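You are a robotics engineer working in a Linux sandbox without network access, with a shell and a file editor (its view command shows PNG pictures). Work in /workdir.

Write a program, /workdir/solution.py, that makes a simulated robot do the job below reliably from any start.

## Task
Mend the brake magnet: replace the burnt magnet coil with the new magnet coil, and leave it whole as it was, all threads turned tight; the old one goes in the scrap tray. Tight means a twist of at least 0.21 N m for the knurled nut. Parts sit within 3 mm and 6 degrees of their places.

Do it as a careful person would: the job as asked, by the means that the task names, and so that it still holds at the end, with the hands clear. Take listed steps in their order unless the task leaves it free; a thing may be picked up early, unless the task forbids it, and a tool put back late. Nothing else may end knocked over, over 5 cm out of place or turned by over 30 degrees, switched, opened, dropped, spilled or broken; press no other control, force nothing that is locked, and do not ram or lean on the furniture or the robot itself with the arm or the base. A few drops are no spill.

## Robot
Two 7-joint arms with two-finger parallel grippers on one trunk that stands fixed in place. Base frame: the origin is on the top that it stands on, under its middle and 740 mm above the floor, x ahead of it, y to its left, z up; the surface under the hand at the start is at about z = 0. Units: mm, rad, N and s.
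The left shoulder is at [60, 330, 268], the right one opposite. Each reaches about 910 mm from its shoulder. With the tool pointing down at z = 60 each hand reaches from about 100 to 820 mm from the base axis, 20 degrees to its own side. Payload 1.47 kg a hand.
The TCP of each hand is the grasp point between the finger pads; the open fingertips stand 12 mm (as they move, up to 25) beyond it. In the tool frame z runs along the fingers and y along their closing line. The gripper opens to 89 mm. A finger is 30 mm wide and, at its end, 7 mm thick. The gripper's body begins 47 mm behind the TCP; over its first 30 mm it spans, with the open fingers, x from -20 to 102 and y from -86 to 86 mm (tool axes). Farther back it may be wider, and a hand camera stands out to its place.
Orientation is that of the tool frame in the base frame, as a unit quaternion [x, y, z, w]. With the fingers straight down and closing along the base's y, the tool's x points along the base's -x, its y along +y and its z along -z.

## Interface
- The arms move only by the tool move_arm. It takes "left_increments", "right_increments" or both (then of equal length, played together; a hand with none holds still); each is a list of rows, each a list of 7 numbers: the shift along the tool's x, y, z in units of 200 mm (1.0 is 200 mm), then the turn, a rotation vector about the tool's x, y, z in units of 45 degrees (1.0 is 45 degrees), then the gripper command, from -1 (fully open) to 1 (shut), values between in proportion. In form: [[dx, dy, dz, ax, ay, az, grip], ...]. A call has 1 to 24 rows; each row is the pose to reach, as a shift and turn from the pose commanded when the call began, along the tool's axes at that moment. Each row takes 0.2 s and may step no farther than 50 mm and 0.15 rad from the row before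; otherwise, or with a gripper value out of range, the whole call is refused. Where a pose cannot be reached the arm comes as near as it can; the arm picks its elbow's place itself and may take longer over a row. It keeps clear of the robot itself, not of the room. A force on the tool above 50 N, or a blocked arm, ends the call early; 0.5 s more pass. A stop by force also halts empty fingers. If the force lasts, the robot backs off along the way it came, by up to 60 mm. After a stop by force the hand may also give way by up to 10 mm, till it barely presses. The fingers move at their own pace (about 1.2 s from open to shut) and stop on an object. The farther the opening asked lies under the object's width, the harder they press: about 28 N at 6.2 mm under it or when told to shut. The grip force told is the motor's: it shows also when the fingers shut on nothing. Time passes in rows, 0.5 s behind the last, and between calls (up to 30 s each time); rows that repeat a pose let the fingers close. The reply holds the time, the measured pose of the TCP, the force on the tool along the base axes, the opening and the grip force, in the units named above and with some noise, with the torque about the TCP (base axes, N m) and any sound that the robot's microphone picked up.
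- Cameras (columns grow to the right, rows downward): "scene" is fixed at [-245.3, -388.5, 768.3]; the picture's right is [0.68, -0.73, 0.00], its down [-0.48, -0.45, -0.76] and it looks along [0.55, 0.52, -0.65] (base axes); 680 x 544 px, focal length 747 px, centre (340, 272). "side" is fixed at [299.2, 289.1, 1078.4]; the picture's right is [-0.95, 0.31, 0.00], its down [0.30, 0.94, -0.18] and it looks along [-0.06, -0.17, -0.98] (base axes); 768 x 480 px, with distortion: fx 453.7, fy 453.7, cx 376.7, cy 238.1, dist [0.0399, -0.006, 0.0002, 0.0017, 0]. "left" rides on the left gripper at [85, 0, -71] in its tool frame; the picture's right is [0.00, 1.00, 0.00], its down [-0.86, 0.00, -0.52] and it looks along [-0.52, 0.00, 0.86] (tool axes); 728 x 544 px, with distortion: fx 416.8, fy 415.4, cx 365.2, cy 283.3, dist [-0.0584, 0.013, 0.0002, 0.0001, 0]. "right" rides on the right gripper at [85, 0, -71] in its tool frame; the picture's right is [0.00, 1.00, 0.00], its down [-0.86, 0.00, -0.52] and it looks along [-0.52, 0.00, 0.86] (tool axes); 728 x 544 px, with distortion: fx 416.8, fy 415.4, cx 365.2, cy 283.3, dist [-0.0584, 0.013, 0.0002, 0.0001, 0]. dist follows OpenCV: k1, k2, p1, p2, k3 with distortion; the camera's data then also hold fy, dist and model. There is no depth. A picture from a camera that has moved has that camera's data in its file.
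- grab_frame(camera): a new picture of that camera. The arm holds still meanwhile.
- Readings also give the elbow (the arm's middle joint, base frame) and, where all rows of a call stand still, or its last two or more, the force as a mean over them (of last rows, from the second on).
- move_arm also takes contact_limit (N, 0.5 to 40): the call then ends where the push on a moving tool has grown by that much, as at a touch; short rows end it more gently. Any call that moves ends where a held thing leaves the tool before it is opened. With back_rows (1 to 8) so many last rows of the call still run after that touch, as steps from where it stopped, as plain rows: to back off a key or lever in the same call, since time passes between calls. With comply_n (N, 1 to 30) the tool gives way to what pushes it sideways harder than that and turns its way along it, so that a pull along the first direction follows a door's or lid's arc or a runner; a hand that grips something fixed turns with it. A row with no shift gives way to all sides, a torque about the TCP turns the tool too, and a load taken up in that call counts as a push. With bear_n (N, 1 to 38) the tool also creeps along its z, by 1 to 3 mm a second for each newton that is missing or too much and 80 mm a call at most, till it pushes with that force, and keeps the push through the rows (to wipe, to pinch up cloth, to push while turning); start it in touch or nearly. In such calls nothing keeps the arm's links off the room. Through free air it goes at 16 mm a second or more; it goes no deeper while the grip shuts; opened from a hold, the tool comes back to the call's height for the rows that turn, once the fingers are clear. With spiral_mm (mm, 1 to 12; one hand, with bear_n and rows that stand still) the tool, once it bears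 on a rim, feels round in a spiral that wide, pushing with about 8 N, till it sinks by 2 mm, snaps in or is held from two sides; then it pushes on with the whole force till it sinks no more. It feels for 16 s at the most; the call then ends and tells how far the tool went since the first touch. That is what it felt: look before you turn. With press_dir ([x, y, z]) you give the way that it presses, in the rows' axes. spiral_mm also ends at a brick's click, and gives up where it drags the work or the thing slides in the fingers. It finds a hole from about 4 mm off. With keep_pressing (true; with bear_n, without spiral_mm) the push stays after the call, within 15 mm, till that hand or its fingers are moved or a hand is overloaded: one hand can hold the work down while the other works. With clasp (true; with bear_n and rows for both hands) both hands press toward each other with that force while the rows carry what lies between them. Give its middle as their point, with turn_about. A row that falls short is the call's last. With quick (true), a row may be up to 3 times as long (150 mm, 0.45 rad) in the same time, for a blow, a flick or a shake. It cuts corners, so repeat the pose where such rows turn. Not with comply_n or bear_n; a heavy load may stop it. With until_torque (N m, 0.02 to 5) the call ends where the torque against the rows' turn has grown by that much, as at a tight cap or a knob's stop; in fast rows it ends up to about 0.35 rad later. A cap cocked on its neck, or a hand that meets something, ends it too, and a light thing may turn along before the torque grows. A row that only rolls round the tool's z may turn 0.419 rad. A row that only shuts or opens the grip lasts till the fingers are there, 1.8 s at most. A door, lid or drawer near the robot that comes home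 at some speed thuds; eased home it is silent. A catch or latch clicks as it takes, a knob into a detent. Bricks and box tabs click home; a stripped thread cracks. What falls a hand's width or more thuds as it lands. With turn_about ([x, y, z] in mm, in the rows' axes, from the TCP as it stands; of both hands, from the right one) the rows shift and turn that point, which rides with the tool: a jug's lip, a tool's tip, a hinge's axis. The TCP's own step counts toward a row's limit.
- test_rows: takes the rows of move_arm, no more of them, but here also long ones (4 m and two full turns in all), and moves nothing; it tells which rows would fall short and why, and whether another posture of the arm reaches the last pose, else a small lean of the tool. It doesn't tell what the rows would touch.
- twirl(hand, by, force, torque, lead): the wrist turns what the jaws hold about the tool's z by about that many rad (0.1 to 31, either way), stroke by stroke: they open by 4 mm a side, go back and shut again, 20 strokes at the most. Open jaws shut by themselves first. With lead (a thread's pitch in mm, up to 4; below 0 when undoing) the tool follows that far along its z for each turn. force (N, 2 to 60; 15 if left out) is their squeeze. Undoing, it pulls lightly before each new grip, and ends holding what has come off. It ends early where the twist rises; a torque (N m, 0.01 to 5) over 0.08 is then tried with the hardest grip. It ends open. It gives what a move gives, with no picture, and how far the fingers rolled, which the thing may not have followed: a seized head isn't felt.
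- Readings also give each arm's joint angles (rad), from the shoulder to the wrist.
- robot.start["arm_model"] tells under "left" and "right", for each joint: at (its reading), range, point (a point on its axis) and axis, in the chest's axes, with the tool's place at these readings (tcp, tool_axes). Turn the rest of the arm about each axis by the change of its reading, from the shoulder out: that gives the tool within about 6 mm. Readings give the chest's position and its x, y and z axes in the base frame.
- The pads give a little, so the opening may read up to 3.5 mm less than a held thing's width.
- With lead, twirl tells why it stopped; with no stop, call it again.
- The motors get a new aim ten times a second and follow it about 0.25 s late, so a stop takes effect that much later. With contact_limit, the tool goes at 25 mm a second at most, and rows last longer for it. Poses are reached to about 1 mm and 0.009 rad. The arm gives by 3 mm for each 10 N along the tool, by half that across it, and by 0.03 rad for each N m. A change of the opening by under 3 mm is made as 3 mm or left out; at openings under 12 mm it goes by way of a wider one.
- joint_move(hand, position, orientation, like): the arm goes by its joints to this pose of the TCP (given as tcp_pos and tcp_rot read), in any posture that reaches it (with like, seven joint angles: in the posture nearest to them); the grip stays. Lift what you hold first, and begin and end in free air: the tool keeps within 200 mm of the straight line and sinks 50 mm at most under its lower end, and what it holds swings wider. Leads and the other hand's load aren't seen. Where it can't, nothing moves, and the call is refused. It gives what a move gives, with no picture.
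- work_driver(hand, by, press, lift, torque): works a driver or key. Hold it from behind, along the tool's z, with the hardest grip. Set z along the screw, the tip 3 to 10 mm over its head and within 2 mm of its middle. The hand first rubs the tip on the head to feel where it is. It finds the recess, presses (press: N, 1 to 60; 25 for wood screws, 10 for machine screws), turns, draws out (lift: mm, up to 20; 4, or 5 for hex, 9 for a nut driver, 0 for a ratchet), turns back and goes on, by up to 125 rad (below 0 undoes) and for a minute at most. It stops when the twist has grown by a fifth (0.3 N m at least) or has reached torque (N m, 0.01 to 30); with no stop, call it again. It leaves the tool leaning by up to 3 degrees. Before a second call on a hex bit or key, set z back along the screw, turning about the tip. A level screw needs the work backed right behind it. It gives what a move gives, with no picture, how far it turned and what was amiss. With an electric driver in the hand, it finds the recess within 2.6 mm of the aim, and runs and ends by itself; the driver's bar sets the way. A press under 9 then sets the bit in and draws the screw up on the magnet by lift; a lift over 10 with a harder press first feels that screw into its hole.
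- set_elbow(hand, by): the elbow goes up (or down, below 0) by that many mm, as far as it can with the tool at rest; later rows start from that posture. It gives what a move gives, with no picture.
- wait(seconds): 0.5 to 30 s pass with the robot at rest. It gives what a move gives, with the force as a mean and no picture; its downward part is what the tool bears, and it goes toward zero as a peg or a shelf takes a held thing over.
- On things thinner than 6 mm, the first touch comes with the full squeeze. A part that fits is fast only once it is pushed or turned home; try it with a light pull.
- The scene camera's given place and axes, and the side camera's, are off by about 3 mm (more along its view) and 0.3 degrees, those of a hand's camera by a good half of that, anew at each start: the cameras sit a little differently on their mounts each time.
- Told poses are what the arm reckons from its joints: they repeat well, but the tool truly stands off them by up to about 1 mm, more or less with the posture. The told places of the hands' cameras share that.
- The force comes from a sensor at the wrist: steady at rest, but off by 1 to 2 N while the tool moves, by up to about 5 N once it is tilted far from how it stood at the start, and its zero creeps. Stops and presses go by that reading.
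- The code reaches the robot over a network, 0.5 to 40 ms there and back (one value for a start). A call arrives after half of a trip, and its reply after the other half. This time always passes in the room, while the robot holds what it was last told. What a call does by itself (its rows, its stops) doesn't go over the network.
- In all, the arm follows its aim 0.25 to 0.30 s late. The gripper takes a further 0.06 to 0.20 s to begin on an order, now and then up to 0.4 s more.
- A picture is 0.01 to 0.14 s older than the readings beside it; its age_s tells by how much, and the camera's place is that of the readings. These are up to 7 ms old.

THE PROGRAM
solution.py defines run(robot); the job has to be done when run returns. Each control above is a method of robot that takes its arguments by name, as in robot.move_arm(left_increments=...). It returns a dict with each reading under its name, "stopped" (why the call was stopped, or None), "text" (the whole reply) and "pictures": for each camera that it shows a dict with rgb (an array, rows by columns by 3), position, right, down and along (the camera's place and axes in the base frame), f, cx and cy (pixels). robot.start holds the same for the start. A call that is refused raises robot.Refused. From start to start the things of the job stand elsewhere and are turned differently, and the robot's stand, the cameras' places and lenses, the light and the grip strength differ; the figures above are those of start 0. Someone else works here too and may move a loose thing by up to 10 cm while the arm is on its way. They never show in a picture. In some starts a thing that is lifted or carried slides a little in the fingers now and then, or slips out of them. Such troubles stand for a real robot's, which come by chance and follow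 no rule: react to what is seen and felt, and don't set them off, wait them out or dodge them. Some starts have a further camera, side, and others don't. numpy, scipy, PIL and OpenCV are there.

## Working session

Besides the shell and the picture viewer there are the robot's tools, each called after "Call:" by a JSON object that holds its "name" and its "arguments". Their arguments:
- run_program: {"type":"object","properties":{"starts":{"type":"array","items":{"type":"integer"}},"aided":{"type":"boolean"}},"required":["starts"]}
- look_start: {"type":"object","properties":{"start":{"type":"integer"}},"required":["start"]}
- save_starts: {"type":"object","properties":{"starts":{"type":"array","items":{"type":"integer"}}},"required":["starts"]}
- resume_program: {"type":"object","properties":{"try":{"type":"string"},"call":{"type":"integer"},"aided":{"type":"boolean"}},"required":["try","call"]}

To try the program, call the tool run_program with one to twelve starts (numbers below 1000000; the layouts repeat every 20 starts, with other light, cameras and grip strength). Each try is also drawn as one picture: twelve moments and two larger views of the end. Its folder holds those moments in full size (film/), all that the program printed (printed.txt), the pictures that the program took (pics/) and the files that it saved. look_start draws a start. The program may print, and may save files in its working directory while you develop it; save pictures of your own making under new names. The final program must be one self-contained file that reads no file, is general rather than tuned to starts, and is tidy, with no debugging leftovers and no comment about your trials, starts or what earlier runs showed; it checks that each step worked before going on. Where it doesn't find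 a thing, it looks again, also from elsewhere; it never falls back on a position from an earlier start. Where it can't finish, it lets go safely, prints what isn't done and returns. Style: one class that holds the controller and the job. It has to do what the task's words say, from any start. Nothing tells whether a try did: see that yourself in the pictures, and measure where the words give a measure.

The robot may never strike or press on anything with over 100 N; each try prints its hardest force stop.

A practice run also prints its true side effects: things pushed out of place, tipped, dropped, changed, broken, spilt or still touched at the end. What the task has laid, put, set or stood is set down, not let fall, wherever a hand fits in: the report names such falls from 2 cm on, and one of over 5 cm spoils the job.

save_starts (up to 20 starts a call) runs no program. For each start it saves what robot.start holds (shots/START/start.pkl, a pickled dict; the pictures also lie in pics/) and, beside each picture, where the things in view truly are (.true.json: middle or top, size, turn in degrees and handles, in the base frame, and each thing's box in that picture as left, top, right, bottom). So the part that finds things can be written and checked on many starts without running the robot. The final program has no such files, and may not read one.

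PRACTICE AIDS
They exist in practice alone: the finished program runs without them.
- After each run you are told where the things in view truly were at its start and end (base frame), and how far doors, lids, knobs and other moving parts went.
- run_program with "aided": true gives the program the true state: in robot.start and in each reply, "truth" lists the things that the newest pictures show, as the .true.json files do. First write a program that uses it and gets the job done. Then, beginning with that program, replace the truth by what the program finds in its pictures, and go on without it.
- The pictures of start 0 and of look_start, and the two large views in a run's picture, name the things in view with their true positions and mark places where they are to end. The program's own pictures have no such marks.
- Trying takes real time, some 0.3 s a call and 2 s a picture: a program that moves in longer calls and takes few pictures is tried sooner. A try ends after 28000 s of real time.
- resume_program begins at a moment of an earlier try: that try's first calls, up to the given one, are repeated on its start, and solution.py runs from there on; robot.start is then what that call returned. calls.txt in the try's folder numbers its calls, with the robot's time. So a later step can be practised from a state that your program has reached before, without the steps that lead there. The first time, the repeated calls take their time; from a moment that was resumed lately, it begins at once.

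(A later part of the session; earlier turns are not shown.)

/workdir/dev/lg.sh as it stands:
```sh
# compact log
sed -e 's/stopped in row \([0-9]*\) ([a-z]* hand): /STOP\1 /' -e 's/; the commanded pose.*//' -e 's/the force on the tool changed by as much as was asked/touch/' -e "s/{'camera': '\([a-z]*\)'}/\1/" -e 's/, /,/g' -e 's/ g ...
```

```bash
cd /workdir && sh dev/lg.sh runs/025_start11 170 | grep -v 'test reach\| pic \|TRUE\|in hand\|held' | sed -e 's/ Tz=[-0-9.]*//' | awk '/done: take the nut off/{f=1} /done: put the keeper bar back/{f=0} f' | cut -c1-150; grep -h 'grip ' runs/025_start10/trace.txt
```

```text
done: take the nut off
   grip right [ 0.    0.   19.06  3.14  0.    0.  ] 34.0 True 0.06987897712418771
  .93 191s r jaws<approach<pick<put_aside n1 p=[260.7,159.6,170.0] yaw=134.7 t=1 F=[-0.3,-0.1,0.2] w=48.0 q3=0.2
  .94 193s r travel<approach<pick<put_aside n7 p=[145.6,48.8,169.9] yaw=89.8 t=0 F=[-0.3,-0.1,0.0] w=48.0 q3=0.3
  .95 196s r slide<pick<put_aside n10 p=[145.2,48.8,113.2] yaw=89.8 t=0 F=[-0.5,-0.3,0.3] w=48.0 q3=0.3
  .97 198s r jaws<pick<put_aside n1 p=[145.3,48.8,113.2] yaw=89.8 t=0 F=[-1.9,0.2,0.8] w=34.1 q3=0.3
  .98 200s r slide<lift<pick<put_aside n5 p=[145.6,48.3,170.3] yaw=89.8 t=0 F=[-0.3,-0.1,-4.3] w=34.1 q3=0.3
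  .100 204s r travel<set_down<park<put_aside n20 p=[319.3,-230.1,320.0] yaw=89.8 t=0 F=[-0.4,0.2,-4.2] w=34.1 q3=-0.3
  .101 205s r travel<set_down<park<put_aside n2 p=[320.2,-229.6,261.0] yaw=89.8 t=0 F=[-0.4,-0.1,-4.0] w=34.1 q3=-0.3
  .102 214s r travel<set_down<park<put_aside n6 p=[320.1,-229.9,82.9] yaw=89.8 t=0 F=[-1.0,-1.3,-4.1] w=34.1 q3=-0.5
  .104 216s r travel<set_down<park<put_aside n1 p=[319.6,-230.5,81.2] yaw=90.4 t=0 F=[-0.5,-0.7,-4.4] w=34.1 q3=-0.5
  .105 218s r slide<lower<set_down<park n9 p=[319.3,-231.0,40.7] yaw=90.4 t=1 F=[-0.4,-0.2,-4.0] w=34.1 q3=-0.5
  .106 221s r slide<lower<set_down<park n13 p=[319.2,-231.1,27.2] yaw=90.4 t=0 F=[-0.2,0.2,-3.8] w=34.1 q3=-0.5 STOP9 touch
  .107 222s r jaws<let_go<set_down<park n1 p=[319.7,-230.8,27.5] yaw=90.4 t=0 F=[-0.6,-0.2,0.2] w=47.5 q3=-0.5
  .108 224s r slide<let_go<set_down<park n6 p=[319.1,-229.3,170.6] yaw=90.4 t=0 F=[0.0,-0.1,0.3] w=47.5 q3=-0.4
done: take the keeper bar off
   grip right [ 0.    0.   16.5   3.14  0.    0.  ] 57.0 True 0.06987897712418771
  .110 226s r jaws<approach<pick<scrap_old_coil n1 p=[319.3,-229.4,170.4] yaw=90.4 t=0 F=[-0.2,0.0,0.3] w=70.8 q3=-0.4
  .111 228s r travel<approach<pick<scrap_old_coil n1 p=[319.2,-229.2,207.0] yaw=90.4 t=0 F=[-0.4,0.0,-0.1] w=70.8 q3=-0.3
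  .112 232s r travel<approach<pick<scrap_old_coil n17 p=[144.9,48.9,170.5] yaw=89.9 t=0 F=[0.0,0.1,0.6] w=70.8 q3=0.3
  .113 237s r slide<pick<scrap_old_coil n16 p=[145.6,48.8,73.8] yaw=89.8 t=0 F=[-0.2,0.3,0.2] w=70.8 q3=0.3
  .115 239s r jaws<pick<scrap_old_coil n1 p=[145.5,49.1,74.2] yaw=89.8 t=0 F=[-0.2,0.1,0.4] w=56.9 q3=0.3
  .116 241s r slide<lift<pick<scrap_old_coil n8 p=[145.9,49.1,170.0] yaw=89.8 t=0 F=[-0.3,-0.1,-3.7] w=56.9 q3=0.3
  .118 244s r travel<look_from<look_at<find_tray n11 p=[140.8,-223.0,214.5] yaw=67.8 t=0 F=[-0.3,0.1,-3.6] w=56.9 q3=0.0
  .121 247s r travel<set_down<scrap_old_coil n6 p=[158.3,-164.7,98.8] yaw=89.6 t=0 F=[-0.5,0.0,-3.5] w=56.9 q3=-0.0
  .123 249s r travel<set_down<scrap_old_coil n1 p=[158.3,-164.1,99.9] yaw=90.2 t=1 F=[-0.5,0.0,-3.2] w=56.9 q3=-0.0
  .124 251s r slide<lower<set_down<scrap_old_coil n9 p=[158.3,-164.3,59.1] yaw=90.0 t=1 F=[-0.3,0.1,-3.0] w=56.9 q3=-0.8
  .125 254s r slide<lower<set_down<scrap_old_coil n14 p=[158.1,-164.5,44.9] yaw=90.2 t=1 F=[-0.3,-0.3,-3.2] w=56.9 q3=-1.3 STOP10 touch
  .126 255s r jaws<let_go<set_down<scrap_old_coil n1 p=[158.1,-164.5,44.8] yaw=90.2 t=1 F=[-0.3,0.1,0.2] w=70.8 q3=-1.3
  .127 257s r slide<let_go<set_down<scrap_old_coil n6 p=[158.1,-166.4,169.9] yaw=90.2 t=1 F=[0.0,0.3,0.4] w=70.8 q3=-0.7
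  .129 258s r travel<look_from<look_at<find_tray n2 p=[150.8,-200.6,214.2] yaw=85.6 t=0 F=[0.0,-0.1,-0.1] w=70.8 q3=-0.5
   in tray [35.12 -7.48 13.  ]
done: put the burnt coil in the scrap tray
  .142 263s r slide<rise_to<swing_to<use n8 p=[151.0,-200.0,364.9] yaw=85.7 t=0 F=[-0.5,-0.3,0.0] w=70.8 q3=-0.3
  .143 267s r swing_to<use<choose_grip<approach n0 p=[189.9,-687.0,374.6] yaw=-70.1 t=0 F=[-0.4,-0.3,0.0] w=70.8 q3=0.0
  .144 270s l swing_to<use<choose_grip<approach n0 p=[328.2,61.4,375.1] yaw=-45.2 t=0 F=[-0.1,0.5,-0.4] w=88.8 q3=0.0
  .154 274s l swing_to<use<choose_grip<approach n0 p=[190.0,687.2,375.0] yaw=70.0 t=0 F=[-0.3,-0.2,-0.9] w=88.8 q3=0.0
  .155 277s r swing_to<use<choose_grip<approach n0 p=[328.8,-60.8,374.7] yaw=44.9 t=0 F=[-0.1,0.1,-0.4] w=70.8 q3=0.1
   grip right [-8.25  0.   14.29  3.03 -0.    0.81] 57.0 False 6.1752687119133425
  .170 279s r jaws<approach<pick<fetch n1 p=[329.0,-60.8,374.8] yaw=44.9 t=0 F=[-0.1,-0.1,0.0] w=70.8 q3=0.1
  .171 283s r travel<approach<pick<fetch n17 p=[169.9,140.0,168.2] yaw=113.3 t=30 F=[-0.3,0.1,0.1] w=70.8 q3=0.1
  .173 284s r travel<approach<pick<fetch n1 p=[169.9,142.8,168.8] yaw=113.1 t=30 F=[-0.3,0.1,0.2] w=70.8 q3=0.1
  .174 290s r slide<pick<fetch<bring_over_stud n24 p=[143.8,206.7,49.1] yaw=113.2 t=30 F=[-0.3,0.0,-0.1] w=70.8 q3=0.2
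  .175 291s r slide<pick<fetch<bring_over_stud n2 p=[141.4,212.2,38.5] yaw=113.0 t=30 F=[-0.5,-0.4,-0.1] w=70.8 q3=0.2
  .176 293s r jaws<pick<fetch<bring_over_stud n1 p=[141.1,212.0,38.7] yaw=113.2 t=30 F=[-1.2,-0.4,0.3] w=56.9 q3=0.2
  .177 295s r slide<lift<pick<fetch n11 p=[141.0,211.7,103.2] yaw=113.2 t=30 F=[-0.4,-0.1,-3.6] w=56.9 q3=0.1 right hand out of reach,approached as fa
  .200 299s r travel<set_down<park<fetch n10 p=[254.3,77.9,43.7] yaw=135.3 t=16 F=[-2.7,-5.5,15.9] w=56.9 q3=-0.1
  .201 300s r travel<set_down<park<fetch n2 p=[250.5,76.3,92.1] yaw=134.8 t=14 F=[-0.6,0.0,-3.4] w=56.9 q3=-0.1
  .202 301s r travel<set_down<park<fetch n1 p=[252.6,78.1,101.4] yaw=134.8 t=15 F=[-0.5,0.0,-3.5] w=56.9 q3=-0.1
  .204 303s r travel<set_down<park<fetch n1 p=[252.2,79.1,100.7] yaw=134.9 t=13 F=[-0.5,-0.3,-3.6] w=56.9 q3=-0.1
  .205 305s r slide<lower<set_down<park n9 p=[252.7,78.1,58.6] yaw=134.9 t=13 F=[-0.7,-0.4,-3.7] w=56.9 q3=-0.1
  .206 308s r slide<lower<set_down<park n14 p=[252.5,78.4,44.6] yaw=134.9 t=13 F=[-0.7,-0.4,-2.7] w=56.9 q3=-0.1 STOP10 touch
  .207 309s r jaws<let_go<set_down<park n1 p=[252.5,78.4,44.5] yaw=134.9 t=13 F=[-0.5,-0.3,0.3] w=70.8 q3=-0.1
  .208 310s r slide<let_go<set_down<park n6 p=[273.3,57.3,170.5] yaw=135.3 t=13 F=[-0.7,-0.1,-0.2] w=70.8 q3=-0.1
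looking for the new coil
  .209 312s r jaws<look_round<search<locate n1 p=[272.5,57.6,170.3] yaw=135.3 t=13 F=[-0.7,-0.1,-0.1] w=88.8 q3=-0.1
  .211 315s r travel<look_from<look_round<search n13 p=[192.7,39.4,229.9] yaw=215.4 t=0 F=[-0.1,0.1,0.2] w=88.8 q3=-0.0
  .214 318s r travel<look_from<look_round<search n8 p=[186.4,109.2,229.8] yaw=155.2 t=0 F=[-0.4,-0.1,0.5] w=88.8 q3=0.1
  .217 320s r travel<look_from<look_round<search n8 p=[244.6,150.3,230.4] yaw=95.2 t=0 F=[-0.7,-0.1,0.3] w=88.8 q3=0.0
  .220 322s r travel<look_from<look_round<search n8 p=[307.7,119.9,229.9] yaw=35.2 t=0 F=[-0.5,-0.2,0.4] w=88.8 q3=-0.1
  .223 325s r travel<look_from<look_round<search n10 p=[312.8,50.9,230.5] yaw=-25.0 t=0 F=[-0.2,-0.2,0.4] w=88.8 q3=-0.1
  .226 328s r travel<look_from<look_round<search n10 p=[255.9,10.0,230.4] yaw=-85.1 t=0 F=[-0.8,-0.2,0.3] w=88.8 q3=-0.1
   candidate [255.04  75.06  23.62] [0. 0. 1.] 0.94
       level [255.19  75.02  23.99] 0.93
   found [[  0.     0.     1.  ]
 [255.19  75.02  23.99]]
   grip right [ 0.    0.   16.5   3.14  0.    0.  ] 57.0 True 0.39250086192613287
  .229 335s r jaws<approach<pick<fetch n1 p=[255.8,10.2,229.5] yaw=-84.9 t=0 F=[-0.7,-0.2,0.6] w=70.8 q3=-0.1
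  .230 339s r travel<approach<pick<fetch n20 p=[255.9,55.1,193.3] yaw=66.9 t=0 F=[-0.4,-0.3,0.7] w=70.8 q3=-0.2
  .231 342s r travel<approach<pick<fetch n10 p=[254.8,75.0,169.8] yaw=135.0 t=0 F=[-0.3,-0.1,0.5] w=70.8 q3=-0.1
  .233 343s r travel<approach<pick<fetch n1 p=[256.2,76.0,170.5] yaw=134.8 t=0 F=[-0.4,-0.1,0.3] w=70.8 q3=-0.1
  .234 349s r slide<pick<fetch<bring_over_stud n22 p=[254.9,75.7,40.6] yaw=134.8 t=0 F=[-0.5,0.0,0.5] w=70.8 q3=-0.1
  .235 351s r jaws<pick<fetch<bring_over_stud n1 p=[255.0,75.7,40.6] yaw=134.8 t=0 F=[-0.5,-0.1,0.5] w=56.9 q3=-0.1
  .236 354s r slide<lift<pick<fetch n11 p=[255.4,75.1,169.9] yaw=135.0 t=0 F=[-0.1,0.0,-3.2] w=56.9 q3=-0.1
  .238 356s r travel<bring_over_stud<put_on n6 p=[145.0,49.4,174.5] yaw=89.8 t=0 F=[-0.5,0.2,-3.3] w=56.9 q3=0.0
  .240 357s r travel<bring_over_stud<put_on n2 p=[144.8,49.8,137.7] yaw=89.8 t=1 F=[-0.2,0.1,-3.1] w=56.9 q3=0.0
  .241 362s r slide<lower<put_on n23 p=[144.5,49.4,75.0] yaw=89.8 t=1 F=[-0.6,-0.7,-2.5] w=56.9 q3=0.1 STOP23 touch
   left -0.25230828228569635
  .242 364s r jaws<let_go<put_on n1 p=[144.5,49.5,75.1] yaw=89.8 t=1 F=[-0.5,0.0,0.4] w=70.8 q3=0.1
  .243 365s r slide<let_go<put_on n4 p=[145.1,47.4,169.9] yaw=89.8 t=1 F=[-0.5,0.0,0.3] w=70.8 q3=0.1
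   home new coil [ 0.56 -0.01  0.21 -0.01  0.01  0.01] 0.45231567730896866
done: put the new coil on the core
   grip right [-0.   -0.   19.06  0.    3.14  0.  ] 34.0 True 0.6168093998874484
  .246 368s r jaws<approach<pick<fetch n1 p=[145.0,47.1,169.7] yaw=89.8 t=1 F=[-0.5,-0.1,0.3] w=47.5 q3=0.1
  .247 372s r travel<approach<pick<fetch n20 p=[302.0,-129.2,315.5] yaw=-30.3 t=0 F=[-0.1,-0.1,0.3] w=47.5 q3=-0.0
  .248 375s r travel<approach<pick<fetch n12 p=[320.2,-230.5,169.6] yaw=-90.0 t=0 F=[-0.1,-0.2,0.2] w=47.5 q3=-0.0
  .250 377s r travel<approach<pick<fetch n1 p=[319.9,-231.5,169.4] yaw=-89.2 t=0 F=[-0.3,-0.1,0.3] w=47.5 q3=-0.0
  .251 383s r slide<pick<fetch<bring_over_stud n24 p=[319.2,-231.0,26.1] yaw=-89.2 t=0 F=[-0.5,0.0,0.4] w=47.5 q3=-0.0
  .252 384s r jaws<pick<fetch<bring_over_stud n1 p=[319.2,-231.0,26.4] yaw=-89.2 t=0 F=[-1.1,-0.9,2.8] w=34.1 q3=-0.0
  .253 387s r slide<lift<pick<fetch n12 p=[319.4,-230.9,169.9] yaw=-89.2 t=0 F=[-0.3,-0.3,-4.1] w=34.1 q3=-0.0
  .255 392s r travel<bring_over_stud<put_on n20 p=[145.2,49.8,290.5] yaw=-89.7 t=0 F=[-0.5,-0.1,-4.0] w=34.1 q3=0.6
  .256 393s r travel<bring_over_stud<put_on n4 p=[145.6,48.9,174.7] yaw=269.8 t=0 F=[-0.5,-0.3,-4.1] w=34.1 q3=0.8
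  .258 395s r travel<bring_over_stud<put_on n1 p=[145.6,47.6,148.7] yaw=-89.7 t=0 F=[-0.3,-0.6,-3.9] w=34.1 q3=0.8
  .259 398s r slide<lower<put_on n14 p=[145.3,48.2,112.3] yaw=-89.7 t=0 F=[-0.9,0.4,-3.1] w=34.1 q3=0.8 STOP14 touch
   left -0.6384430274397914
  .260 400s r jaws<let_go<put_on n1 p=[145.3,48.2,112.3] yaw=-89.7 t=0 F=[-0.5,0.0,0.2] w=47.5 q3=0.8
  .261 401s r slide<let_go<put_on n3 p=[145.5,48.1,170.7] yaw=-89.7 t=0 F=[-0.1,0.4,0.4] w=47.5 q3=0.8
   home keeper bar [-0.09  0.14 -0.37  0.    0.    0.01] 0.4574920172344828
   grip right [ 0.    0.   19.06  3.14  0.    0.  ] 34.0 True 0.16335680874397632
   grip right [ 0.    0.   16.5   3.14  0.    0.  ] 57.0 True 0.16335680874397632
   grip right [-0.   -4.36 16.26 -2.08 -2.08 -0.27] 54.0 False 4.639108556336876
   grip right [-0.   -0.   16.5   0.    3.14  0.  ] 57.0 True 0.6453060302902571
   grip right [ 0.    0.   19.06  3.14  0.    0.  ] 34.0 True 0.7436233434338269
   grip right [ 0.    0.   19.5   2.72 -1.57 -0.  ] 29.0 True 0.03230224299230965
```

View /workdir/runs/025_start11/film.png

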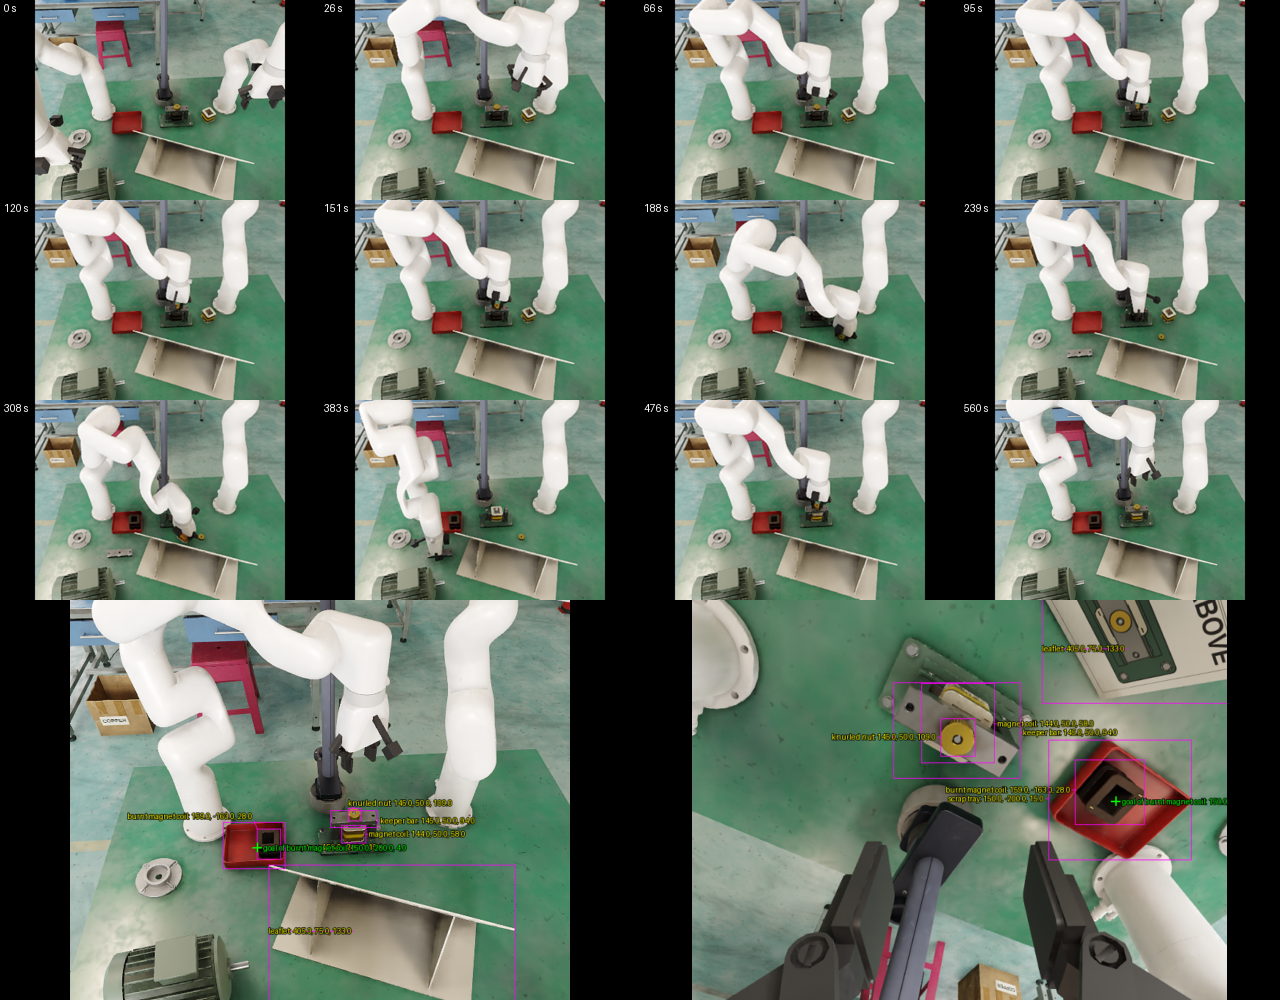

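```bash
cd /workdir && grep -h 'out of reach' runs/02*/trace.txt | cut -c1-400 | head; sed -n 170,200p runs/025_start11/calls.txt | cut -c1-200 | head -12; grep -h '  \.1[3-6][0-9] test' runs/025_start11/trace.txt | cut -c1-150 | head -40
```

```text
  .17 22s r travel<survey<find_everything n0 p=[349.6, 189.8, 345.3] yaw=10.1 t=0 F=[0.1, 0.0, 0.0] Tz=0.01 w=88.8 q3=-0.5 right hand out of reach, approached as far as the arm can: row 1
  .21 24s r travel<survey<find_everything n0 p=[259.9, 129.5, 345.5] yaw=-39.7 t=0 F=[0.6, 0.1, 0.2] Tz=0.0 w=88.8 q3=-0.5 right hand out of reach, approached as far as the arm can: row 1
  .25 28s r travel<survey<find_everything n0 p=[380.2, -79.1, 345.7] yaw=-0.0 t=0 F=[0.3, -0.1, -0.2] Tz=0.0 w=88.8 q3=-0.5 right hand out of reach, approached as far as the arm can: row 1
  .36 64s r travel<gauge_magnet<find_everything n0 p=[245.8, 0.5, 160.4] yaw=139.8 t=0 F=[0.2, 0.2, 0.0] Tz=0.0 w=88.8 q3=-0.6 right hand out of reach, approached as far as the arm can: row 1
  .113 225s r travel<look_from<look_round<search n0 p=[304.9, -196.3, 136.1] yaw=-45.0 t=60 F=[0.3, 0.6, 0.3] Tz=-0.06 w=88.4 q3=0.6 right hand out of reach, approached as far as the arm can: row 1
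  .124 239s r travel<look_from<look_round<search n0 p=[427.9, -308.6, 300.1] yaw=-25.1 t=0 F=[0.7, 0.9, 0.8] Tz=0.0 w=88.4 q3=-0.3 right hand out of reach, approached as far as the arm can: row 1
  .132 247s r travel<look_from<look_round<search n0 p=[404.0, -230.0, 230.3] yaw=94.6 t=0 F=[0.3, 0.5, 0.4] Tz=0.0 w=88.4 q3=-0.3 right hand out of reach, approached as far as the arm can: row 1
  .206 384s r travel<bring_over_stud<put_on n0 p=[434.4, -326.9, 170.0] yaw=134.6 t=0 F=[0.2, 0.8, -3.8] Tz=-0.01 w=34.0 q3=-0.6 right hand out of reach, approached as far as the arm can: row 1
  .237 435s r travel<straddle_nut<take_nut<catch_thread n0 p=[245.7, 0.1, 170.3] yaw=-38.2 t=0 F=[0.6, 1.1, 0.5] Tz=0.0 w=40.0 q3=0.6 right hand out of reach, approached as far as the arm can: row 1
  .247 452s r straddle_nut<take_nut<screw_nut_on n0 p=[244.5, 0.3, 136.6] yaw=-38.4 t=0 F=[0.6, 1.0, 0.6] Tz=0.0 w=40.4 q3=0.6 right hand out of reach, approached as far as the arm can: row 1
170 278.7 s move_arm
171 282.8 s move_arm
172 282.8 s grab_frame
173 284.0 s move_arm
174 290.1 s move_arm
175 291.1 s move_arm
176 293.1 s move_arm
177 294.9 s move_arm
178 295.0 s test_rows
179 295.0 s test_rows
180 295.1 s test_rows
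181 295.1 s test_rows
  .131 test reachable<choose_grip<approach<pick (row 4: the arm would meet the other arm; short by 79.0 mm and 0.07 rad; no clear posture reaches the 
  .132 test reachable<choose_grip<approach<pick (row 4: the arm would meet the other arm; short by 55.0 mm and 0.122 rad; no clear posture reaches the
  .133 test reachable<choose_grip<approach<pick (row 4: the arm would meet the other arm; short by 43.0 mm and 0.262 rad; no clear posture reaches the
  .134 test reachable<choose_grip<approach<pick (row 3: the arm would meet the other arm; short by 4.0 mm and 0.0 rad; no clear posture reaches the la
  .135 test reachable<choose_grip<approach<pick (row 4: the arm would meet the other arm; short by 42.0 mm and 0.175 rad; no clear posture reaches the
  .136 test reachable<choose_grip<approach<pick (row 3: joint 1 at its end (1 is at the shoulder); short by 20.0 mm and 0.035 rad; no clear posture re
  .137 test reachable<choose_grip<approach<pick (row 4: the arm would meet the other arm; short by 49.0 mm and 0.105 rad; no clear posture reaches the
  .138 test reachable<choose_grip<approach<pick (row 4: the arm would meet the other arm; short by 5.0 mm and 0.017 rad; no clear posture reaches the 
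  .139 test reachable<choose_grip<approach<pick (row 4: the arm would meet the other arm; short by 79.0 mm and 0.07 rad; no clear posture reaches the 
  .140 test reachable<choose_grip<approach<pick (row 4: the arm would meet the other arm; short by 55.0 mm and 0.122 rad; no clear posture reaches the
  .141 test reachable<choose_grip<approach<pick (row 4: the arm would meet the other arm; short by 6.0 mm and 0.035 rad; no clear posture reaches the 
  .145 test reachable<choose_grip<approach<pick (row 4: the arm would meet the robot's body; short by 7.0 mm and 0.07 rad; no clear posture reaches th
  .146 test reachable<choose_grip<approach<pick (row 4: joint 2, 4 at its end (1 is at the shoulder); short by 62.0 mm and 0.0 rad; another posture of
  .147 test reachable<choose_grip<approach<pick (row 3: the arm would meet the robot's body; short by 66.0 mm and 0.0 rad; no clear posture reaches th
  .148 test reachable<choose_grip<approach<pick (row 3: the arm would meet the robot's body; short by 17.0 mm and 0.122 rad; no clear posture reaches 
  .149 test reachable<choose_grip<approach<pick (row 3: the arm would meet the robot's body; short by 39.0 mm and 0.052 rad; no clear posture reaches 
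  .150 test reachable<choose_grip<approach<pick (row 5: the arm would meet the robot's body; short by 36.0 mm and 0.0 rad; no clear posture reaches th
  .151 test reachable<choose_grip<approach<pick (row 3: the arm would meet the robot's body; short by 22.0 mm and 0.087 rad; no clear posture reaches 
  .152 test reachable<choose_grip<approach<pick (row 4: the arm would meet the robot's body; short by 8.0 mm and 0.052 rad; no clear posture reaches t
  .153 test reachable<choose_grip<approach<pick (row 6: the arm would meet the robot's body; short by 36.0 mm and 0.0 rad; no clear posture reaches th
  .156 test reachable<choose_grip<approach<pick (row 5: the arm would meet the other arm; short by 36.0 mm and 0.262 rad; no clear posture reaches the
  .157 test reachable<choose_grip<approach<pick (row 4: the arm would meet the other arm; short by 111.0 mm and 0.489 rad; no clear posture reaches th
  .158 test reachable<choose_grip<approach<pick (row 4: the arm would meet the other arm; short by 109.0 mm and 0.314 rad; no clear posture reaches th
  .159 test reachable<choose_grip<approach<pick (row 4: the arm would meet the other arm; short by 59.0 mm and 0.419 rad; no clear posture reaches the
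  .160 test reachable<choose_grip<approach<pick (row 3: the arm would meet the other arm; short by 43.0 mm and 0.157 rad; no clear posture reaches the
  .161 test reachable<choose_grip<approach<pick (row 3: the arm would meet the other arm; short by 47.0 mm and 0.052 rad; no clear posture reaches the
  .162 test reachable<choose_grip<approach<pick (row 3: the arm would meet the other arm; short by 101.0 mm and 0.122 rad; no clear posture reaches th
  .163 test reachable<choose_grip<approach<pick (row 3: the arm would meet the other arm; short by 84.0 mm and 0.262 rad; no clear posture reaches the
  .164 test reachable<choose_grip<approach<pick (row 3: the arm would meet the other arm; short by 86.0 mm and 0.07 rad; no clear posture reaches the 
  .165 test reachable<choose_grip<approach<pick (row 5: the arm would meet the other arm; short by 84.0 mm and 0.576 rad; no clear posture reaches the
  .166 test reachable<choose_grip<approach<pick (row 5: the arm would meet the other arm; short by 36.0 mm and 0.262 rad; no clear posture reaches the
  .167 test reachable<choose_grip<approach<pick (row 4: the arm would meet the other arm; short by 111.0 mm and 0.489 rad; no clear posture reaches th
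  .168 test reachable<choose_grip<approach<pick (row 3: the arm would meet the other arm; short by 36.0 mm and 0.105 rad; no clear posture reaches the
```

```bash
cd /workdir && sh dev/lg.sh runs/025_start10 200 | grep -v 'test reach\| pic \|TRUE\|in hand\|held' | sed -e 's/ Tz=[-0-9.]*//' | awk '/done: take the nut off/{f=1} /done: put the keeper bar back/{f=0} f' | cut -c1-150 | head -75; grep -h '  \.177 ' runs/025_start11/trace.txt
```

```text
done: take the nut off
   grip right [ 0.    0.   19.06  3.14  0.    0.  ] 34.0 True 0.16335680874397632
  .94 188s r jaws<approach<pick<put_aside n1 p=[251.6,167.9,169.6] yaw=135.0 t=2 F=[0.3,0.5,0.2] w=48.4 q3=-0.4
  .95 190s r travel<approach<pick<put_aside n7 p=[245.9,0.6,169.7] yaw=89.8 t=0 F=[0.2,0.7,-0.3] w=48.4 q3=-0.5
  .96 193s r slide<pick<put_aside n10 p=[245.7,0.1,112.8] yaw=89.8 t=0 F=[0.3,0.3,-0.2] w=48.4 q3=-0.5
  .98 194s r jaws<pick<put_aside n1 p=[245.6,-0.0,113.1] yaw=89.9 t=0 F=[-0.9,0.4,1.3] w=34.0 q3=-0.5
  .99 196s r slide<lift<pick<put_aside n5 p=[245.9,0.1,170.1] yaw=89.8 t=0 F=[0.5,0.0,-4.3] w=34.0 q3=-0.4
  .102 202s r travel<set_down<park<put_aside n20 p=[364.5,-141.6,344.8] yaw=17.2 t=32 F=[0.6,0.6,-4.1] w=34.0 q3=-0.2
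  .103 205s r travel<set_down<park<put_aside n13 p=[398.2,-287.6,316.7] yaw=-45.0 t=60 F=[0.2,0.4,-4.1] w=34.0 q3=0.4
  .104 214s r travel<set_down<park<put_aside n7 p=[397.3,-287.7,117.2] yaw=-44.9 t=60 F=[0.2,0.9,-3.9] w=34.0 q3=0.7
  .106 215s r travel<set_down<park<put_aside n1 p=[397.5,-288.3,118.6] yaw=-44.8 t=60 F=[0.6,0.8,-4.1] w=34.0 q3=0.7
  .107 217s r slide<lower<set_down<park n9 p=[397.2,-288.1,77.6] yaw=-44.8 t=60 F=[0.3,0.8,-3.8] w=34.0 q3=0.7
  .108 220s r slide<lower<set_down<park n13 p=[396.7,-288.4,61.8] yaw=-44.9 t=60 F=[0.2,0.6,-3.7] w=34.0 q3=0.7 STOP9 touch
  .109 221s r jaws<let_go<set_down<park n1 p=[396.8,-288.3,61.8] yaw=-44.8 t=60 F=[0.0,0.4,0.7] w=47.6 q3=0.7
  .110 223s r slide<let_go<set_down<park n7 p=[304.6,-196.5,136.3] yaw=-44.7 t=60 F=[0.2,0.6,0.5] w=47.6 q3=0.9
looking for the keeper bar
  .111 224s r jaws<look_round<search<locate n1 p=[304.9,-196.3,136.2] yaw=-45.0 t=60 F=[0.0,0.7,0.2] w=88.4 q3=0.9
  .113 225s r travel<look_from<look_round<search n0 p=[304.9,-196.3,136.1] yaw=-45.0 t=60 F=[0.3,0.6,0.3] w=88.4 q3=0.6 right hand out of reach,approa
  .114 230s r travel<look_from<look_round<search n20 p=[346.3,-290.5,310.8] yaw=246.5 t=19 F=[0.3,0.4,0.3] w=88.4 q3=0.0
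  .115 232s r travel<look_from<look_round<search n9 p=[352.6,-339.8,230.7] yaw=214.7 t=0 F=[0.2,0.9,0.5] w=88.4 q3=-0.2
  .118 235s r travel<look_from<look_round<search n11 p=[411.7,-319.7,300.0] yaw=-85.2 t=0 F=[0.1,0.5,0.7] w=88.4 q3=-0.3
  .121 238s r travel<look_from<look_round<search n10 p=[428.1,-308.1,300.1] yaw=-25.1 t=0 F=[0.6,0.8,0.1] w=88.4 q3=-0.5
  .124 239s r travel<look_from<look_round<search n0 p=[427.9,-308.6,300.1] yaw=-25.1 t=0 F=[0.7,0.9,0.8] w=88.4 q3=-0.3 right hand out of reach,approa
  .125 242s r travel<look_from<look_round<search n10 p=[426.0,-288.7,299.4] yaw=34.8 t=0 F=[0.4,0.6,0.2] w=88.4 q3=-0.4
  .128 244s r travel<look_from<look_round<search n10 p=[403.5,-230.0,268.5] yaw=94.6 t=0 F=[0.3,0.6,0.2] w=88.4 q3=-0.5
  .129 246s r travel<look_from<look_round<search n1 p=[404.2,-230.2,230.2] yaw=94.6 t=0 F=[0.3,0.5,0.3] w=88.4 q3=-0.5
  .132 247s r travel<look_from<look_round<search n0 p=[404.0,-230.0,230.3] yaw=94.6 t=0 F=[0.3,0.5,0.4] w=88.4 q3=-0.3 right hand out of reach,approac
  .133 250s r travel<look_from<look_round<search n12 p=[346.8,-270.4,229.7] yaw=154.8 t=0 F=[0.0,0.7,0.3] w=88.4 q3=-0.4
   candidate [ 435.34 -327.76    5.16] [-0.02 -0.01  1.  ] 0.85
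       level [ 435.05 -327.71    7.99] 0.77
   found [[   0.     -0.      1.  ]
 [ 435.05 -327.71    7.99]]
done: take the keeper bar off
   grip right [ 0.    0.   16.5   3.14  0.    0.  ] 57.0 True 0.16335680874397632
  .136 258s r jaws<approach<pick<scrap_old_coil n1 p=[346.6,-270.4,230.0] yaw=154.8 t=0 F=[0.2,0.9,0.4] w=71.2 q3=-0.4
  .137 261s r travel<approach<pick<scrap_old_coil n14 p=[245.7,0.3,170.3] yaw=89.8 t=0 F=[0.3,0.7,0.5] w=71.2 q3=0.3
  .138 265s r slide<pick<scrap_old_coil n16 p=[245.7,0.1,74.3] yaw=89.8 t=0 F=[0.2,0.5,0.1] w=71.2 q3=0.3
  .140 268s r jaws<pick<scrap_old_coil n1 p=[245.3,0.2,74.3] yaw=90.0 t=0 F=[0.0,0.5,0.7] w=56.8 q3=0.3
  .141 270s r slide<lift<pick<scrap_old_coil n8 p=[245.4,-0.1,169.9] yaw=89.8 t=0 F=[-0.1,0.2,-3.2] w=56.8 q3=0.3
  .143 273s r travel<look_from<look_at<find_tray n12 p=[237.2,-269.2,214.4] yaw=52.1 t=0 F=[-0.1,0.8,-3.4] w=56.8 q3=-0.0
  .146 276s r travel<set_down<scrap_old_coil n8 p=[257.8,-249.9,99.6] yaw=90.2 t=0 F=[0.0,0.3,-3.6] w=56.8 q3=-0.2
  .148 277s r travel<set_down<scrap_old_coil n1 p=[256.7,-249.4,99.7] yaw=90.1 t=0 F=[-0.1,0.5,-3.1] w=56.8 q3=-0.2
  .149 279s r slide<lower<set_down<scrap_old_coil n9 p=[256.9,-249.5,58.6] yaw=90.2 t=0 F=[0.2,0.8,-3.1] w=56.8 q3=-0.2
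  .150 282s r slide<lower<set_down<scrap_old_coil n14 p=[257.3,-249.5,44.6] yaw=90.2 t=0 F=[0.3,0.4,-2.8] w=56.8 q3=-0.2 STOP10 touch
  .151 283s r jaws<let_go<set_down<scrap_old_coil n1 p=[257.3,-249.5,44.6] yaw=90.2 t=0 F=[0.1,0.7,0.3] w=70.8 q3=-0.2
  .152 284s r slide<let_go<set_down<scrap_old_coil n6 p=[257.5,-250.0,169.9] yaw=90.0 t=0 F=[-0.2,0.1,0.4] w=70.8 q3=-0.2
  .154 285s r travel<look_from<look_at<find_tray n2 p=[250.1,-249.4,215.1] yaw=90.8 t=0 F=[0.0,0.6,0.3] w=70.8 q3=-0.1
   in tray [-0.32 -6.99 13.  ]
done: put the burnt coil in the scrap tray
   grip right [-0.   -4.36 16.26 -2.08 -2.08 -0.27] 54.0 False 4.639108556336876
  .161 288s r jaws<approach<pick<fetch n1 p=[250.3,-249.3,214.9] yaw=90.8 t=0 F=[0.0,0.5,0.3] w=67.7 q3=-0.1
  .162 293s r travel<approach<pick<fetch n20 p=[278.0,262.6,279.4] yaw=96.2 t=15 F=[0.0,0.8,-0.1] w=67.7 q3=0.3
  .163 294s r travel<approach<pick<fetch n3 p=[278.1,262.0,170.4] yaw=96.2 t=15 F=[0.3,0.7,0.8] w=68.0 q3=0.2
  .165 296s r travel<approach<pick<fetch n1 p=[277.5,264.9,169.1] yaw=96.1 t=15 F=[0.2,0.8,0.4] w=67.7 q3=0.2
  .166 302s r slide<pick<fetch<bring_over_stud n23 p=[273.3,298.9,39.8] yaw=96.2 t=15 F=[0.1,0.9,0.3] w=68.0 q3=0.2
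  .167 303s r jaws<pick<fetch<bring_over_stud n1 p=[272.9,298.9,39.8] yaw=96.4 t=15 F=[-2.3,-0.4,1.2] w=54.0 q3=0.2
  .168 306s r slide<lift<pick<fetch n11 p=[273.3,297.9,169.1] yaw=96.2 t=15 F=[0.0,0.8,-2.8] w=54.0 q3=0.2
  .170 309s r travel<set_down<park<fetch n13 p=[329.7,215.5,94.0] yaw=90.3 t=15 F=[0.1,0.6,-3.5] w=54.0 q3=0.2
  .172 311s r travel<set_down<park<fetch n1 p=[329.0,216.4,95.0] yaw=90.3 t=15 F=[0.1,0.8,-3.1] w=54.0 q3=0.2
  .173 313s r slide<lower<set_down<park n9 p=[328.6,215.6,53.3] yaw=90.3 t=15 F=[0.1,0.8,-3.2] w=54.0 q3=0.2
  .174 316s r slide<lower<set_down<park n13 p=[329.4,216.0,39.7] yaw=90.0 t=15 F=[-0.1,1.1,-2.4] w=54.0 q3=0.2 STOP10 touch
  .175 317s r jaws<let_go<set_down<park n1 p=[329.4,216.0,39.7] yaw=90.0 t=15 F=[-0.1,0.7,0.4] w=67.7 q3=0.2
  .176 318s r slide<let_go<set_down<park n6 p=[328.5,180.1,170.1] yaw=89.8 t=15 F=[0.5,1.1,0.0] w=67.7 q3=0.2
   grip right [-0.   -0.   16.5   0.    3.14  0.  ] 57.0 True 0.6453060302902571
  .178 321s r jaws<approach<pick<fetch n1 p=[328.9,180.4,170.1] yaw=89.8 t=15 F=[0.3,0.9,0.1] w=70.4 q3=0.2
  .179 324s r travel<approach<pick<fetch n2 p=[328.5,180.1,237.4] yaw=89.8 t=15 F=[0.2,0.8,0.1] w=70.4 q3=0.2
  .180 329s r travel<approach<pick<fetch n20 p=[330.2,220.2,170.3] yaw=179.9 t=0 F=[0.3,0.8,0.2] w=70.4 q3=0.3
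  .182 330s r travel<approach<pick<fetch n1 p=[330.8,219.4,170.0] yaw=179.9 t=0 F=[0.3,0.8,0.2] w=70.4 q3=0.3
  .183 336s r slide<pick<fetch<bring_over_stud n22 p=[330.5,220.0,40.6] yaw=179.9 t=0 F=[0.0,1.2,0.5] w=70.4 q3=0.3
  .184 338s r jaws<pick<fetch<bring_over_stud n1 p=[330.7,219.9,40.6] yaw=179.9 t=0 F=[0.1,1.3,0.7] w=56.8 q3=0.3
  .185 340s r slide<lift<pick<fetch n11 p=[330.3,219.3,169.9] yaw=179.9 t=0 F=[0.0,0.8,-3.3] w=56.8 q3=0.4
  .187 345s r travel<bring_over_stud<put_on n20 p=[292.2,111.4,245.8] yaw=48.8 t=0 F=[0.2,0.8,-3.3] w=56.8 q3=0.2
  .188 350s r travel<bring_over_stud<put_on n20 p=[246.0,0.4,198.3] yaw=269.8 t=0 F=[0.2,1.0,-3.2] w=56.8 q3=0.2
  .189 350s r travel<bring_over_stud<put_on n1 p=[245.6,0.5,175.0] yaw=269.9 t=0 F=[0.2,0.7,-3.3] w=56.8 q3=0.2
  .191 352s r travel<bring_over_stud<put_on n2 p=[245.4,-0.2,136.4] yaw=269.9 t=0 F=[0.1,0.7,-3.3] w=56.8 q3=0.3
  .177 295s r slide<lift<pick<fetch n11 p=[141.0, 211.7, 103.2] yaw=113.2 t=30 F=[-0.4, -0.1, -3.6] Tz=-0.04 w=56.9 q3=0.1 right hand out of reach, approached as far as the arm can: row 6 (row 6: the arm would meet the other arm; short by 8.0 mm and 0.0 rad)
```

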